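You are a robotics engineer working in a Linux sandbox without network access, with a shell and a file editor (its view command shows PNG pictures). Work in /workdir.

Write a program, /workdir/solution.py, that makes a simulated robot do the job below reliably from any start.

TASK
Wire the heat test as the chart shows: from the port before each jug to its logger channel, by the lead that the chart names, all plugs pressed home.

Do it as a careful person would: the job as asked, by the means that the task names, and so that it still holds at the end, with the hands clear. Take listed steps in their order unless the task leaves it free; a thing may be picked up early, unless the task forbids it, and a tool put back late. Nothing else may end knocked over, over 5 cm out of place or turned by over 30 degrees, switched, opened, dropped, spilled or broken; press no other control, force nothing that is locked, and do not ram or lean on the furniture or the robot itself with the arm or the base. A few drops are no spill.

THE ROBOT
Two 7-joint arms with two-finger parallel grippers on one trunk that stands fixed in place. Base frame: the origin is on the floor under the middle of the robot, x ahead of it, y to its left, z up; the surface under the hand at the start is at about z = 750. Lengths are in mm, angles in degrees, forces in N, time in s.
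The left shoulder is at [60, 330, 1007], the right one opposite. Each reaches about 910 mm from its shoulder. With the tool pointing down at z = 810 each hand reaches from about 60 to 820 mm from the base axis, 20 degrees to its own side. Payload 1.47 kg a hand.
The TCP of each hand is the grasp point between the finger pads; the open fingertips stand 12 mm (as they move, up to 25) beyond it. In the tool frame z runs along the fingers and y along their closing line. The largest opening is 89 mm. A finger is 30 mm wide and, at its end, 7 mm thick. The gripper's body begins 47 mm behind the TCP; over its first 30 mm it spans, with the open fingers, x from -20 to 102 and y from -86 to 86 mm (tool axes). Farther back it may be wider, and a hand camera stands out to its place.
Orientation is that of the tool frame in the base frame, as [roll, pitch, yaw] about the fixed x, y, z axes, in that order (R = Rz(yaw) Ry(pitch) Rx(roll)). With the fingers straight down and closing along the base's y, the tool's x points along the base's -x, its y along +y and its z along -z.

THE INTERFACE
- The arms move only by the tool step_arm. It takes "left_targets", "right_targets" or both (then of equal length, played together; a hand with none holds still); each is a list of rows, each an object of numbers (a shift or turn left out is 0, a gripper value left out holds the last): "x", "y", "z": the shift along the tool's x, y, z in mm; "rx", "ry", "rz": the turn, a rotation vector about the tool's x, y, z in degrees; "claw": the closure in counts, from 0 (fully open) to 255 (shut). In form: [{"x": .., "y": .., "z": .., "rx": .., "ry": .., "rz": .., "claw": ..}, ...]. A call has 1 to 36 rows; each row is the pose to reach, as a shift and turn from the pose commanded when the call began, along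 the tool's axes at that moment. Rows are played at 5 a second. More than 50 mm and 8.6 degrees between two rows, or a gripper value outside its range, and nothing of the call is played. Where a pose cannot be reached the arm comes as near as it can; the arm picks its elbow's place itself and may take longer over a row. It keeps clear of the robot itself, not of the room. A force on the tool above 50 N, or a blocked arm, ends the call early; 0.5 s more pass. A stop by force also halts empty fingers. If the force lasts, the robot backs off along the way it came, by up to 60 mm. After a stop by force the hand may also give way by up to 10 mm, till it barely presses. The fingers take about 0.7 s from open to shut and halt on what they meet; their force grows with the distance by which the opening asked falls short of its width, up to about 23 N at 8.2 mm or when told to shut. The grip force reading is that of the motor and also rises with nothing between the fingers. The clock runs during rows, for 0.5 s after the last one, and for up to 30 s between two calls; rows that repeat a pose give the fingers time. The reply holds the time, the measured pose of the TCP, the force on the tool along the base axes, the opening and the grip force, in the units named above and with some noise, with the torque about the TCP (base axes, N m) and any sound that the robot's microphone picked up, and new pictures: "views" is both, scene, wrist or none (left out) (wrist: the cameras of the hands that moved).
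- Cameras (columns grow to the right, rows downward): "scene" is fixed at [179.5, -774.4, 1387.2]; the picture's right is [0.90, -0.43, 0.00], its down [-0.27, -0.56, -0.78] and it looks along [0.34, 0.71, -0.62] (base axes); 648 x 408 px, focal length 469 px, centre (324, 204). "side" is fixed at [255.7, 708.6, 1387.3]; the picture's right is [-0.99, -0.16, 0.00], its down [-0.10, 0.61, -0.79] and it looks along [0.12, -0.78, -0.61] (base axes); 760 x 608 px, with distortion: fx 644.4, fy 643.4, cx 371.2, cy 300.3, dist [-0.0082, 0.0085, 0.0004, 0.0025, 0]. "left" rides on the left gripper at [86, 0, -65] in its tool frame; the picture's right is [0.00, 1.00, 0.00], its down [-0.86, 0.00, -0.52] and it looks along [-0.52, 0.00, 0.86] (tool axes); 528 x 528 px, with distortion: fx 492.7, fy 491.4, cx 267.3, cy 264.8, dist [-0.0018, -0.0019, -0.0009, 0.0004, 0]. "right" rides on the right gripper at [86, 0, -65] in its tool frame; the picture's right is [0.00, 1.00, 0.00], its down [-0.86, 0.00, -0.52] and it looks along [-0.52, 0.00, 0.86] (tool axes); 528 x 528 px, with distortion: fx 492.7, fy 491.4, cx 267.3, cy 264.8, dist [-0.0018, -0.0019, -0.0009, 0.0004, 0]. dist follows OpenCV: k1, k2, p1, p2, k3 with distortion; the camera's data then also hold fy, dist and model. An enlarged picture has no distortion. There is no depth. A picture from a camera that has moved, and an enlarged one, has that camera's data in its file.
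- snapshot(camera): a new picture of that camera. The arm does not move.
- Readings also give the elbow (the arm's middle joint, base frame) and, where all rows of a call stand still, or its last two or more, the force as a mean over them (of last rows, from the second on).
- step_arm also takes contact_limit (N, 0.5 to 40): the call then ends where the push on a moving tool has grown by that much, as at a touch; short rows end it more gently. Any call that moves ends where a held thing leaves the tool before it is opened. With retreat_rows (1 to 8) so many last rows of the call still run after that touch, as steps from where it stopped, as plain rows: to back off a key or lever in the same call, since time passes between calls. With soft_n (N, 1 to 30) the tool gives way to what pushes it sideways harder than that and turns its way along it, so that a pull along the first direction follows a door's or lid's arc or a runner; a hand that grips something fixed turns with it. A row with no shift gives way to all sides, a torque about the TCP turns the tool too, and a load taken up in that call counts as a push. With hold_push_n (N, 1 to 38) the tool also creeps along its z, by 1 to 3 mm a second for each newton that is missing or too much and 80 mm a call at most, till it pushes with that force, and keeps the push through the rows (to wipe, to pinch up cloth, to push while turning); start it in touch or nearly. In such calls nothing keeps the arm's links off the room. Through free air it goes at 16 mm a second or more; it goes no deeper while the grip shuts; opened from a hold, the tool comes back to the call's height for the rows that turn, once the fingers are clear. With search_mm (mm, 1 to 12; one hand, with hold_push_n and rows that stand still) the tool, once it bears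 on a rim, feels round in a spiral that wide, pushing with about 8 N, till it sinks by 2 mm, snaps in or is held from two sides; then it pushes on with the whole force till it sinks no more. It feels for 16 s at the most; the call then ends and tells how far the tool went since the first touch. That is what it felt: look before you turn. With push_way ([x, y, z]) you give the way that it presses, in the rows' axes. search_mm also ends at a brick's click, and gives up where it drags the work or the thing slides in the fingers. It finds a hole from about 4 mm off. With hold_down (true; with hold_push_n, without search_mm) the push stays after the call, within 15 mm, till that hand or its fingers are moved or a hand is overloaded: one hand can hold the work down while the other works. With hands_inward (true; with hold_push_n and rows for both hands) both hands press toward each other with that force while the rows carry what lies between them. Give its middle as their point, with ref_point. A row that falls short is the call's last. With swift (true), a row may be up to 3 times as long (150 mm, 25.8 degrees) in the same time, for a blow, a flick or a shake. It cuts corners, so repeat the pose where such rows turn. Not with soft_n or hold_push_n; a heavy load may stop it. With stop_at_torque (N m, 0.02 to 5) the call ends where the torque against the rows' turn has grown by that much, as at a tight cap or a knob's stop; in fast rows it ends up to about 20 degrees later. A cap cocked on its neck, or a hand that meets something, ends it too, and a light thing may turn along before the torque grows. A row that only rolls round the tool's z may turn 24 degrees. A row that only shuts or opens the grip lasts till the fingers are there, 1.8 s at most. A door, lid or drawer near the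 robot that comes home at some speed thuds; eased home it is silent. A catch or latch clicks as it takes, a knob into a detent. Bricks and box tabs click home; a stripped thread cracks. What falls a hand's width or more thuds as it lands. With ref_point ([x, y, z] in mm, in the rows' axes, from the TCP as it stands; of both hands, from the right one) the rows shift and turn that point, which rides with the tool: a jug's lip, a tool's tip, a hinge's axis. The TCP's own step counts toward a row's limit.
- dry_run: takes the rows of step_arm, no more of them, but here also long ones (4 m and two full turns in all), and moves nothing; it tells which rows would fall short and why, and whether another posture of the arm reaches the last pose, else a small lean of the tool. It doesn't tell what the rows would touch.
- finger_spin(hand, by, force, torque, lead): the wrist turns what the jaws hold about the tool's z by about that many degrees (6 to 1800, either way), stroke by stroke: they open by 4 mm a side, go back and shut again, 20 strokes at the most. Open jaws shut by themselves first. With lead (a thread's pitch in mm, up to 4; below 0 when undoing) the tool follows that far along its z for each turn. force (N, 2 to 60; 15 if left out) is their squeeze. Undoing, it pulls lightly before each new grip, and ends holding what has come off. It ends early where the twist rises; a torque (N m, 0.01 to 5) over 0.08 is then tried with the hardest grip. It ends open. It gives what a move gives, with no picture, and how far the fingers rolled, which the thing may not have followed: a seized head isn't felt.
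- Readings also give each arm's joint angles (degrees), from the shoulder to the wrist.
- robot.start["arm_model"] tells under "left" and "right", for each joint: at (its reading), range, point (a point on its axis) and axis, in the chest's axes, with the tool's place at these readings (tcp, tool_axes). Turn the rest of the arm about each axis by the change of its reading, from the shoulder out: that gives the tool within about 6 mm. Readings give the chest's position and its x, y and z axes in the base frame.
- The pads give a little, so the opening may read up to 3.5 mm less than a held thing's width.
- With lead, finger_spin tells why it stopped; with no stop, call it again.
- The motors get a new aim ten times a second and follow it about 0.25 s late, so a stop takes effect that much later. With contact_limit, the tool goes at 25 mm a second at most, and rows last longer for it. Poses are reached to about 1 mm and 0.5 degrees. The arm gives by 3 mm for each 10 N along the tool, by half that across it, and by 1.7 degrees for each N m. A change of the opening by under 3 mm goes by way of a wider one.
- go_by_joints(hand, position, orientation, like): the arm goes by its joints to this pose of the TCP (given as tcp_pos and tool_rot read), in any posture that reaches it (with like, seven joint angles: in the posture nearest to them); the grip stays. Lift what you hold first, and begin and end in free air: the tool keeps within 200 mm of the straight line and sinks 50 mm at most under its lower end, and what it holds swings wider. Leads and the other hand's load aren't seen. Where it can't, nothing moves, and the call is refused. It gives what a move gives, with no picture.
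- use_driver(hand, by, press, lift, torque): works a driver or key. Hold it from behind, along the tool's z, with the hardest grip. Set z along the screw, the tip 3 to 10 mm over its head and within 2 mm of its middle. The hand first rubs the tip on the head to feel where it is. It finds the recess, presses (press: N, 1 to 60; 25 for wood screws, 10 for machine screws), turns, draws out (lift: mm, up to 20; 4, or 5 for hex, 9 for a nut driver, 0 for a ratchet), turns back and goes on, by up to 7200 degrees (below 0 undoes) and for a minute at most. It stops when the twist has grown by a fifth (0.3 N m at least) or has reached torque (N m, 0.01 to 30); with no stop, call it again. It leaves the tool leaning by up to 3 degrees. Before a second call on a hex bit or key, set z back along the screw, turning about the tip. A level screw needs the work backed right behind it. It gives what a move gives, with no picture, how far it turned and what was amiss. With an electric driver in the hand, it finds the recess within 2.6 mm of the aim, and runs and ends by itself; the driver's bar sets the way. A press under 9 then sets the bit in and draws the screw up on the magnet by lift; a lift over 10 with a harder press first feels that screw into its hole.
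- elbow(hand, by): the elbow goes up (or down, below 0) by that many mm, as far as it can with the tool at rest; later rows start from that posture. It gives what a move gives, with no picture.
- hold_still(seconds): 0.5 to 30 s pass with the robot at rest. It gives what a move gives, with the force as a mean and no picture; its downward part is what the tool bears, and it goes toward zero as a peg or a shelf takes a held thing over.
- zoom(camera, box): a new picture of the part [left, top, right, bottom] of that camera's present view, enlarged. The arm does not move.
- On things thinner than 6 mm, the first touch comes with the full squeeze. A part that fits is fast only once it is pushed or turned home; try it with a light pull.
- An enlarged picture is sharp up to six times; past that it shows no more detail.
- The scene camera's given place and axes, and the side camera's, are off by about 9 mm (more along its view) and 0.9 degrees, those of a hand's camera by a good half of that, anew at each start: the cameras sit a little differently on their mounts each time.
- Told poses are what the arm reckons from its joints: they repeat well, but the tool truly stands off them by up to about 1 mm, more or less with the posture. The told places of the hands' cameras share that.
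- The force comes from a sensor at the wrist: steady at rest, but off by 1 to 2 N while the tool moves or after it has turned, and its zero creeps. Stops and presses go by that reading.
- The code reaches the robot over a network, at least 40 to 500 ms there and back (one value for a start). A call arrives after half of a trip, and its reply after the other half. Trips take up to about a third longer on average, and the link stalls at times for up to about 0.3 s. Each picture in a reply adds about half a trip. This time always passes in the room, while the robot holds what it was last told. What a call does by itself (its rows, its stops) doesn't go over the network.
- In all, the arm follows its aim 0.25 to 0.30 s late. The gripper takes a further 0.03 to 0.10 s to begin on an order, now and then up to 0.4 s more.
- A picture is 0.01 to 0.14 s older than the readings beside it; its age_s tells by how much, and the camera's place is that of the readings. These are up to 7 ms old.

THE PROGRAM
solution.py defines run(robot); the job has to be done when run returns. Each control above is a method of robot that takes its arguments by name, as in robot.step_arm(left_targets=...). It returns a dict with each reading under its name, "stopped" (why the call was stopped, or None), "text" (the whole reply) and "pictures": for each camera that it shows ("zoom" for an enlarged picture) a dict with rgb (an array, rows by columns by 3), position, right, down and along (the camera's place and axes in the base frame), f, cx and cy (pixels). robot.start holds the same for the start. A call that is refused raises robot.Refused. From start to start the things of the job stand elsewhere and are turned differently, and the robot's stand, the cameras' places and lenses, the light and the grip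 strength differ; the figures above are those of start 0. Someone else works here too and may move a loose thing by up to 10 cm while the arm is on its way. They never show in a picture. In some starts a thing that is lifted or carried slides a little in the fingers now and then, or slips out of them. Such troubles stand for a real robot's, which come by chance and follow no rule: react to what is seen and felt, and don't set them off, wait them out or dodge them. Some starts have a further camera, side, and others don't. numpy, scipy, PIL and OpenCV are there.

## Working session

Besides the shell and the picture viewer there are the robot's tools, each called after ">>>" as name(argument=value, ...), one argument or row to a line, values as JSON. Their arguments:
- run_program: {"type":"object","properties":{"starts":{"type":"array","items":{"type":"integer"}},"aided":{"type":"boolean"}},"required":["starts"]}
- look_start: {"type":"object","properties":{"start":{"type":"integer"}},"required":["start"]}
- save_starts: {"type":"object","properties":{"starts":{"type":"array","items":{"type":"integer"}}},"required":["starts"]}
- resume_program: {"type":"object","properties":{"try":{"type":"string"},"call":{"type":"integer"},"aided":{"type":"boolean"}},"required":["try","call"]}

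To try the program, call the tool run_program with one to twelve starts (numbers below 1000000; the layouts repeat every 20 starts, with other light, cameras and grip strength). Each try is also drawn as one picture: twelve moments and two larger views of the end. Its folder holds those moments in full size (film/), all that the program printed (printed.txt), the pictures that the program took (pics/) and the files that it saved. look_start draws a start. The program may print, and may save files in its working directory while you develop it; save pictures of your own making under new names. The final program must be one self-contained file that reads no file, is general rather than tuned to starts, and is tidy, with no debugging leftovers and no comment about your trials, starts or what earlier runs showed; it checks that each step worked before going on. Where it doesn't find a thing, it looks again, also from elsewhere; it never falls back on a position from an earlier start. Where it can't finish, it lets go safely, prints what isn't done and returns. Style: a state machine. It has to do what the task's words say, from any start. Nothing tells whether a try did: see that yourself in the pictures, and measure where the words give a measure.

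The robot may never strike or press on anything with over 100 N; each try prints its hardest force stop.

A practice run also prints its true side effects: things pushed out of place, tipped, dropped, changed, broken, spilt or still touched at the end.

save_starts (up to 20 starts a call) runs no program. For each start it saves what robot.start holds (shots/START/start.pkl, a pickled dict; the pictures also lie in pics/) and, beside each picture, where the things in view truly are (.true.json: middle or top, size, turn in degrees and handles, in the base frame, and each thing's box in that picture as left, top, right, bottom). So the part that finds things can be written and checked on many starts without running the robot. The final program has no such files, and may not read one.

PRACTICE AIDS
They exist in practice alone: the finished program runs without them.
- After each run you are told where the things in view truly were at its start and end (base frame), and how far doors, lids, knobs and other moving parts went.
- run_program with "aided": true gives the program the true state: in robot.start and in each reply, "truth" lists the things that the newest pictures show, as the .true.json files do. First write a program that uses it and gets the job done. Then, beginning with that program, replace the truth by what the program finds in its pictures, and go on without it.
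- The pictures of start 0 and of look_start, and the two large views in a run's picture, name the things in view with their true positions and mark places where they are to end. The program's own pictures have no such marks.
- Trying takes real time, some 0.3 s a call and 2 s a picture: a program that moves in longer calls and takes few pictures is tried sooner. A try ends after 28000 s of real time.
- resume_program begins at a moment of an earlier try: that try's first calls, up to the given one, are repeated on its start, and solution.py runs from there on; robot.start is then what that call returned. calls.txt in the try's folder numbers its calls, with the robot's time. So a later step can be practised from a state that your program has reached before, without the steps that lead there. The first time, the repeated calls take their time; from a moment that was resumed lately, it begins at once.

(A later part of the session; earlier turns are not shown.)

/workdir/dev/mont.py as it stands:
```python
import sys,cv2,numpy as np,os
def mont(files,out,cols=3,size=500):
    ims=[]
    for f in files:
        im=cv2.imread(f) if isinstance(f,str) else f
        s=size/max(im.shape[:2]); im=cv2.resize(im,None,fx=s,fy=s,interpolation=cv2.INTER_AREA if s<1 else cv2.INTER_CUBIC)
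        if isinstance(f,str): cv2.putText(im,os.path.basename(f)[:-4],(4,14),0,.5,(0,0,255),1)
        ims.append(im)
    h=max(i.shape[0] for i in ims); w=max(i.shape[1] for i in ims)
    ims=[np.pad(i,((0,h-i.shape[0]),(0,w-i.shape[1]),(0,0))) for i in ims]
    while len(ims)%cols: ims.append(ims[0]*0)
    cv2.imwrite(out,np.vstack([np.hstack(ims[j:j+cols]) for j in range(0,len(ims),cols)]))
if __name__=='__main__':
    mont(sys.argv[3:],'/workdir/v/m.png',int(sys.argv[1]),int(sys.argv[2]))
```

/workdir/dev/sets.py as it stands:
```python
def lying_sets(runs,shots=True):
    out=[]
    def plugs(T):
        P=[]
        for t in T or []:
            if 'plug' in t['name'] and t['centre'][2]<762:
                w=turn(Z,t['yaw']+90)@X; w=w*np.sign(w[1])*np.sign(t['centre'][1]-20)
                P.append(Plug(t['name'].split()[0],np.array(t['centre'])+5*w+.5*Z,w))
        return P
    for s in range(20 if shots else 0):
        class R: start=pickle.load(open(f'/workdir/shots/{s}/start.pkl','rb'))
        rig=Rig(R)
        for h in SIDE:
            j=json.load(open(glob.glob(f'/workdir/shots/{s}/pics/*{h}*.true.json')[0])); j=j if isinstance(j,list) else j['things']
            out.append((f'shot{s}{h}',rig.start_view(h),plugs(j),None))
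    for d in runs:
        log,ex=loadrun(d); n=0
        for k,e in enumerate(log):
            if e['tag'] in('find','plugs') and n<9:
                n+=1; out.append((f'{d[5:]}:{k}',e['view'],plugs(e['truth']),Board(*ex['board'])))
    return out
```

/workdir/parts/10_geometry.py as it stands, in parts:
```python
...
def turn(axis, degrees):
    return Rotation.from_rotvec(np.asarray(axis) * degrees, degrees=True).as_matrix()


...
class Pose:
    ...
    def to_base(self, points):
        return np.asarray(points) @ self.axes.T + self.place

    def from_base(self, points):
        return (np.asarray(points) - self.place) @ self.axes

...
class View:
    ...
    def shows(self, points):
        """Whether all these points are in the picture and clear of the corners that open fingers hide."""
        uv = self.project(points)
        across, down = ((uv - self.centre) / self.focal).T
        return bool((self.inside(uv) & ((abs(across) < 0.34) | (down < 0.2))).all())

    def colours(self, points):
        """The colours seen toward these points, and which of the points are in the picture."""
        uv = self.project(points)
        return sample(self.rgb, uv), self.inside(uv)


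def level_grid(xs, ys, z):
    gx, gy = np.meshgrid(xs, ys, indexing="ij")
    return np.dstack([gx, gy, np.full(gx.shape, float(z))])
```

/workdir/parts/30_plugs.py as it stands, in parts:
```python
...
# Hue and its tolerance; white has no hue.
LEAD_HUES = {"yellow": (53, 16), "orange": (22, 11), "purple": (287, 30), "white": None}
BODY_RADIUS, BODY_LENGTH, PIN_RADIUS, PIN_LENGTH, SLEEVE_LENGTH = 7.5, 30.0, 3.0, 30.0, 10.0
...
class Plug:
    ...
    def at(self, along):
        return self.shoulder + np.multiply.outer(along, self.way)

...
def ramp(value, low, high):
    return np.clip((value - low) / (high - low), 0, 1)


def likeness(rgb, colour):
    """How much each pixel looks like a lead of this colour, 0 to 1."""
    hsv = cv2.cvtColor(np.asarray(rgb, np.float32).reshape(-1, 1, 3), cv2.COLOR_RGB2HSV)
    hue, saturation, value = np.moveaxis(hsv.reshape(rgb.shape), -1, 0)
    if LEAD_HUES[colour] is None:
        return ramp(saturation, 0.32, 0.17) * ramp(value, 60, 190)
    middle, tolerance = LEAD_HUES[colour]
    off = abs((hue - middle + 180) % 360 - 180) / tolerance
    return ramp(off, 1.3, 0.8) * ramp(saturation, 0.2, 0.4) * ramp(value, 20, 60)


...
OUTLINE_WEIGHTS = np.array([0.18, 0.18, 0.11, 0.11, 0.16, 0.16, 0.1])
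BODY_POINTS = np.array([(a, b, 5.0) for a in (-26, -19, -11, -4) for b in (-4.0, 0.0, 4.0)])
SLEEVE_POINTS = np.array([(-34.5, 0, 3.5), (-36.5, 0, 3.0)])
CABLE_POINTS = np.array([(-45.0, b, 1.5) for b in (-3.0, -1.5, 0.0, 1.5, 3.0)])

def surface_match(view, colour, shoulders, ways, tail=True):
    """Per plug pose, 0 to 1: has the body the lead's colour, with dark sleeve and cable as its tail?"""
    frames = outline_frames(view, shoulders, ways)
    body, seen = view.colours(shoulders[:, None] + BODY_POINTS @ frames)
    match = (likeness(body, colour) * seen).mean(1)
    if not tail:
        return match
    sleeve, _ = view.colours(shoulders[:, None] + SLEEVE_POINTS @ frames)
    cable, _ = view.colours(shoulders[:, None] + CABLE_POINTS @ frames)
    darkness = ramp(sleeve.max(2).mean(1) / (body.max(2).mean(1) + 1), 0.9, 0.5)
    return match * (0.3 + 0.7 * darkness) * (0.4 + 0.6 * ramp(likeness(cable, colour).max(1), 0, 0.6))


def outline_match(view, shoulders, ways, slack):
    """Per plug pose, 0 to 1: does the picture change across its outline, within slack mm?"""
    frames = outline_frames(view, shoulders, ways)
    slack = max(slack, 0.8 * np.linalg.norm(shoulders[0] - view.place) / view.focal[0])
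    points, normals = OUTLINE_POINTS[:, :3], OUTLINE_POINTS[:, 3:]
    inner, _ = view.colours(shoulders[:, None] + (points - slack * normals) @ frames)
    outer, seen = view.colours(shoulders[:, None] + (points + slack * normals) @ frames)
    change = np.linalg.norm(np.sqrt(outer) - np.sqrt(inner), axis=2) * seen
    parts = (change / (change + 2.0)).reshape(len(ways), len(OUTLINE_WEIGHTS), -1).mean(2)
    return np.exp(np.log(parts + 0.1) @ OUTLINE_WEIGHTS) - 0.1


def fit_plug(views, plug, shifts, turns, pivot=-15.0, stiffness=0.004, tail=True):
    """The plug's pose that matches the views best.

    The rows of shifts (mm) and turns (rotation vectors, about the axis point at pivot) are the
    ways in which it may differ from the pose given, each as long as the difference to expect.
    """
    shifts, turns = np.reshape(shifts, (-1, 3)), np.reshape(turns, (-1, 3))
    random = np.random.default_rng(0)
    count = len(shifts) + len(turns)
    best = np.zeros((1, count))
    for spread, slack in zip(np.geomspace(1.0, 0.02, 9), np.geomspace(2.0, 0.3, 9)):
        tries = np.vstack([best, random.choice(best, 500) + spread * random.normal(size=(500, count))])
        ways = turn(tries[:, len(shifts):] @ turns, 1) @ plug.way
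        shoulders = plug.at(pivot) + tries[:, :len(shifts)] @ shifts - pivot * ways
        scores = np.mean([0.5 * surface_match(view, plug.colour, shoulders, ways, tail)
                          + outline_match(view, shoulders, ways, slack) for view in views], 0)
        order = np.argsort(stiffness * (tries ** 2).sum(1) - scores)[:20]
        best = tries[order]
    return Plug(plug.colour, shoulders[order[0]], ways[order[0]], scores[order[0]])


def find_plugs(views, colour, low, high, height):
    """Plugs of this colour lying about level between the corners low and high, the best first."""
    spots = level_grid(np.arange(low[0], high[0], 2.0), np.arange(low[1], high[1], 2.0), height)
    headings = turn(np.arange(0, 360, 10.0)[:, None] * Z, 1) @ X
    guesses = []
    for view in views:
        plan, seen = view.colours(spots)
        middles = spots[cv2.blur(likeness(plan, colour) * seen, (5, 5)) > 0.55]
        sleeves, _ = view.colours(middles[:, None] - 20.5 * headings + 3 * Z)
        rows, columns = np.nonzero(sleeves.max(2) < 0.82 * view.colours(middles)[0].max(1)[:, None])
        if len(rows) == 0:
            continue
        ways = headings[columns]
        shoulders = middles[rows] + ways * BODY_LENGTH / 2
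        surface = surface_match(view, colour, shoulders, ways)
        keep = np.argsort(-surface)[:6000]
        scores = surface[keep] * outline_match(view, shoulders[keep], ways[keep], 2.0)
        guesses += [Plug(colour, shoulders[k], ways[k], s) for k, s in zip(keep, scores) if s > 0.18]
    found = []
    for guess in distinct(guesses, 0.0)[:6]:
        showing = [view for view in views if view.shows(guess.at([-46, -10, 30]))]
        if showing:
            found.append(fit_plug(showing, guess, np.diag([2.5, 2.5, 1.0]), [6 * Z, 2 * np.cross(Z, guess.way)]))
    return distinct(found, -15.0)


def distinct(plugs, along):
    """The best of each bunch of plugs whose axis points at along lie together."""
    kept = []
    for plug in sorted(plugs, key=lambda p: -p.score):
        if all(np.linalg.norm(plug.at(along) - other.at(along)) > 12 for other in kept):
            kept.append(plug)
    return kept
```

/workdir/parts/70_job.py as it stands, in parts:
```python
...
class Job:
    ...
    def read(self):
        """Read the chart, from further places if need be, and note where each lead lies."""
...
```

```bash
cd /workdir; python3 - <<'E'
p=open('parts/30_plugs.py').read()
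p=p.replace('''LEAD_HUES = {"yellow": (53, 16), "orange": (22, 11), "purple": (287, 30), "white": None}''','''LEAD_HUES = {"yellow": (51, 15), "orange": (22, 11), "purple": (278, 30), "white": None}''')
p=p.replace('''    off = abs((hue - middle + 180) % 360 - 180) / tolerance
    return ramp(off, 1.3, 0.8) * ramp(saturation, 0.2, 0.4) * ramp(value, 20, 60)''','''    hue = hue - 42 * np.maximum(0.7 - saturation, 0)  # glare pales a colour and raises its hue
    off = abs((hue - middle + 180) % 360 - 180) / tolerance
    return ramp(off, 1.3, 0.8) * ramp(saturation, 0.05, 0.25) * ramp(value, 20, 60)''')
p=p.replace('for b in (-4.0, 0.0, 4.0)])','for b in (-5.5, -2.0, 2.0, 5.5)])')
p=p.replace('''CABLE_POINTS = np.array([(-45.0, b, 1.5) for b in (-3.0, -1.5, 0.0, 1.5, 3.0)])''','''CABLE_POINTS = np.array([(a, b, 1.5) for a, sway in ((-45, 3), (-65, 12)) for b in np.linspace(-sway, sway, 9)])''')
p=p.replace('''    return match * (0.3 + 0.7 * darkness) * (0.4 + 0.6 * ramp(likeness(cable, colour).max(1), 0, 0.6))''','''    cable = ramp(likeness(cable, colour).reshape(len(ways), 2, -1).max(2), 0, 0.6)
    return match * (0.3 + 0.7 * darkness) * (0.4 + 0.6 * cable[:, 0]) * (0.6 + 0.4 * cable[:, 1])''')
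p=p.replace('def outline_match(view, shoulders, ways, slack):','def outline_match(view, shoulders, ways, slack, pin=True):')
p=p.replace('''    return np.exp(np.log(parts + 0.1) @ OUTLINE_WEIGHTS) - 0.1''','''    return np.exp(np.log(parts + 0.1) @ (OUTLINE_WEIGHTS if pin else PINLESS_WEIGHTS)) - 0.1''')
p=p.replace('BODY_POINTS = np','PINLESS_WEIGHTS = np.array([0.25, 0.25, 0, 0, 0.2, 0.3, 0])\nBODY_POINTS = np')
p=p.replace('stiffness=0.004, tail=True):','stiffness=0.004, tail=True, pin=True):').replace('outline_match(view, shoulders, ways, slack) for','outline_match(view, shoulders, ways, slack, pin) for')
p=p.replace('''each as long as the difference to expect.
''','''each as long as the difference to expect.
    tail and pin tell whether these parts are in sight.
''')
i=p.index('def find_plugs'); j=p.index('def distinct')
p=p[:i]+'''def colour_of(views, plug):
    """The lead whose colour the plug's body has; white only if no view shows a hue on it."""
    evidence = {colour: max(surface_match(view, colour, plug.shoulder[None], plug.way[None], False)[0]
                            for view in views) if hue else 0.5 for colour, hue in LEAD_HUES.items()}
    return max(evidence, key=evidence.get)


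def find_plugs(view, colour, spots, tilt):
    """Plugs of this colour seen on a level grid of spots, which may be tilted by about so much."""
    headings = turn(np.arange(0, 360, 10.0)[:, None] * Z, 1) @ X
    plan, seen = view.colours(spots)
    middles = spots[cv2.blur(likeness(plan, colour) * seen, (5, 5)) > 0.5]
    if len(middles) == 0:
        return []
    sleeves, _ = view.colours(middles[:, None] - 20.5 * headings + 3 * Z)
    rows, columns = np.nonzero(sleeves.max(2) < 0.82 * view.colours(middles)[0].max(1)[:, None])
    if len(rows) == 0:
        return []
    ways = headings[columns]
    shoulders = middles[rows] + ways * BODY_LENGTH / 2
    surface = surface_match(view, colour, shoulders, ways)
    keep = np.argsort(-surface)[:6000]
    scores = surface[keep] * outline_match(view, shoulders[keep], ways[keep], 2.0)
    guesses = [Plug(colour, shoulders[k], ways[k], score) for k, score in zip(keep, scores) if score > 0.15]
    return [fit_plug([view], guess, np.diag([2.5, 2.5, 0.3 * tilt]), [6 * Z, tilt * np.cross(Z, guess.way)])
            for guess in distinct(guesses, 0.0)[:6] if view.shows(guess.at([-46, -10, 30]))]


'''+p[j:]
open('parts/30_plugs.py','w').write(p)
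E
cat > dev/a1.py <<'E'
exec(open('dev/lib.py').read()); exec(open('dev/sets.py').read())
S={c:[] for c in LEAD_HUES}; t=time.time(); n=0
for name,v,P,b in lying_sets(sorted(glob.glob(sys.argv[1])),False):
    spots=b.to_base(level_grid(np.arange(-290,120,2.),np.arange(-560,560,2.),7.5)); n+=1
    F=distinct([p for c in LEAD_HUES for p in find_plugs(v,c,spots,3)],-15.)
    for p in P:
        if not v.shows(p.at([-50,-10,34])): continue
        m=[f for f in F if np.linalg.norm(f.shoulder-p.shoulder)<6]
        if not m: print(name,'MISS',p.colour,b.from_base(p.shoulder)); continue
        S[p.colour].append(m[0].score)
        if m[0].colour!=p.colour or colour_of([v],m[0])!=p.colour: print(name,'COLOUR',p.colour,m[0].colour,colour_of([v],m[0]))
    for f in F:
        if f.score>.7 and not any(np.linalg.norm(f.shoulder-p.shoulder)<6 for p in P): print(name,'FALSE',f.colour,colour_of([v],f),b.from_base(f.shoulder),round(f.score,2))
for c in S: print(c,len(S[c]),np.sort(S[c])[:5].round(2).tolist())
print((time.time()-t)/n)
E
python3 dev/a1.py 'runs/008*' > o1 & python3 dev/a1.py 'runs/009*' > o2; wait; cat o1 o2
```

```text
008_start0:15 FALSE white white [-271.9  313.3    7.2] 0.8
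008_start0:29 FALSE white white [-268.1  312.8    7.9] 0.78
008_start0:36 FALSE white white [-268.4  313.1    7.6] 0.8
008_start0:50 FALSE white white [-268.2  316.     7.7] 0.78
008_start14:8 FALSE white white [ -43.3 -296.7    7.2] 0.71
008_start14:15 FALSE white white [-286.8  293.5    8.1] 0.73
008_start14:15 FALSE white white [-267.7  202.7    7. ] 0.7
008_start14:22 COLOUR yellow white yellow
008_start14:22 FALSE white white [ -38.6 -299.6    7.2] 0.75
008_start14:29 FALSE white white [-286.4  293.5    8.7] 0.75
008_start14:36 FALSE white white [-286.2  293.6    8.1] 0.73
008_start14:43 FALSE white white [ -38.5 -298.4    7.3] 0.74
008_start14:50 FALSE white white [-286.4  293.4    8.1] 0.77
008_start14:50 FALSE white white [-266.9  203.9    7.7] 0.71
008_start14:57 COLOUR yellow white white
008_start14:57 FALSE white white [ -38.9 -298.5    7.4] 0.75
008_start3:15 FALSE white white [-283.7  324.2    8.2] 0.75
008_start3:29 FALSE white white [-268.   326.4    8.2] 0.78
008_start3:36 FALSE white white [-268.1  327.     7.7] 0.77
008_start3:50 FALSE white white [-268.8  322.8    7.8] 0.77
008_start9:29 FALSE white white [-266.9  322.5    6.5] 0.73
yellow 32 [0.95, 0.95, 0.96, 1.02, 1.1]
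orange 16 [1.03, 1.05, 1.07, 1.07, 1.08]
purple 11 [0.99, 1.12, 1.12, 1.12, 1.14]
white 24 [1.07, 1.08, 1.12, 1.19, 1.2]
1.840178519487381
009_start14:13 MISS purple [ -44.1 -360.4   12. ]
009_start14:13 FALSE purple purple [ -41.9 -361.7    5.8] 0.92
009_start14:13 FALSE white white [ -48.9 -311.6    6.7] 0.77
009_start14:13 FALSE white white [  -5.4 -304.     7.8] 0.75
009_start14:13 FALSE white white [  13.7 -332.     7.9] 0.71
009_start14:13 FALSE white white [ -43.8 -297.1    6.9] 0.71
009_start14:14 FALSE white white [ -49.  -311.8    7. ] 0.74
009_start14:14 FALSE white white [  -5.  -301.3    7.5] 0.72
009_start14:14 FALSE white white [  13.4 -332.4    7.7] 0.72
009_start14:15 FALSE white white [ -48.9 -311.6    5.8] 0.75
009_start14:15 FALSE white white [  -5.2 -303.4    7.6] 0.71
009_start14:15 FALSE white white [  13.3 -332.9    7.3] 0.7
009_start14:16 MISS purple [ -44.1 -360.4   12. ]
009_start14:16 FALSE purple purple [ -42.1 -361.9    6.1] 0.9
009_start14:16 FALSE white white [ -49.  -311.7    7. ] 0.73
009_start14:16 FALSE white white [  -4.9 -301.3    7.8] 0.72
009_start14:16 FALSE white white [  13.9 -332.7    7.1] 0.71
009_start14:17 MISS purple [ -44.1 -360.4   12. ]
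009_start14:17 FALSE purple purple [ -42.2 -361.9    6.1] 0.92
009_start14:17 FALSE white white [ -49.1 -311.7    6.5] 0.76
009_start14:17 FALSE white white [  -4.6 -301.6    7.4] 0.74
009_start14:17 FALSE white white [  12.8 -333.7    7.4] 0.71
009_start14:18 FALSE white white [ -48.7 -311.8    6.6] 0.75
009_start14:18 FALSE white white [  -4.6 -301.     8. ] 0.73
009_start14:18 FALSE white white [  12.7 -333.8    7.2] 0.71
009_start14:19 MISS purple [ -44.1 -360.4   12. ]
009_start14:19 FALSE purple purple [ -42.2 -361.8    6.1] 0.91
009_start14:19 FALSE white white [ -49.  -311.8    7. ] 0.75
009_start14:19 FALSE white white [  -5.4 -305.     7.2] 0.74
009_start14:19 FALSE white white [  13.1 -333.1    7.5] 0.71
009_start14:19 FALSE white white [ -43.6 -297.3    7.3] 0.71
009_start14:20 MISS purple [ -44.1 -360.4   12. ]
009_start14:20 FALSE purple purple [ -42.4 -361.8    6.4] 0.91
009_start14:20 FALSE white white [ -48.9 -311.6    6.7] 0.77
009_start14:20 FALSE white white [  -5.4 -305.     7.1] 0.75
009_start14:20 FALSE white white [  13.  -333.4    7.3] 0.71
009_start14:20 FALSE white white [ -43.8 -297.5    6.8] 0.71
009_start5:10 FALSE white white [-268.8 -254.3    7.9] 0.76
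009_start5:10 FALSE white white [-269.1 -187.9    8.1] 0.7
009_start5:15 FALSE white white [-268.2  107.6    7.3] 0.71
009_start5:15 FALSE white white [-275.7  340.8    7.3] 0.71
009_start5:20 FALSE white white [-268.7 -255.7    8.1] 0.74
009_start5:30 FALSE white white [-268.7  108.9    7.1] 0.73
009_start5:35 FALSE white white [-268.9 -255.4    8.1] 0.74
009_start5:35 FALSE white white [-268.4 -225.6    7.9] 0.71
009_start5:40 FALSE yellow yellow [-28.  280.1   8. ] 0.85
009_start5:40 FALSE white white [-275.4  341.     7.7] 0.7
009_start5:45 FALSE white white [-268.9 -255.2    8.2] 0.77
009_start5:45 FALSE white white [-268.9 -187.9    7.7] 0.71
yellow 31 [0.93, 0.93, 0.94, 0.94, 0.94]
orange 19 [1.04, 1.05, 1.07, 1.07, 1.07]
purple 12 [0.9, 0.92, 0.93, 1.0, 1.07]
white 29 [1.08, 1.09, 1.09, 1.09, 1.09]
1.741561542857777
```

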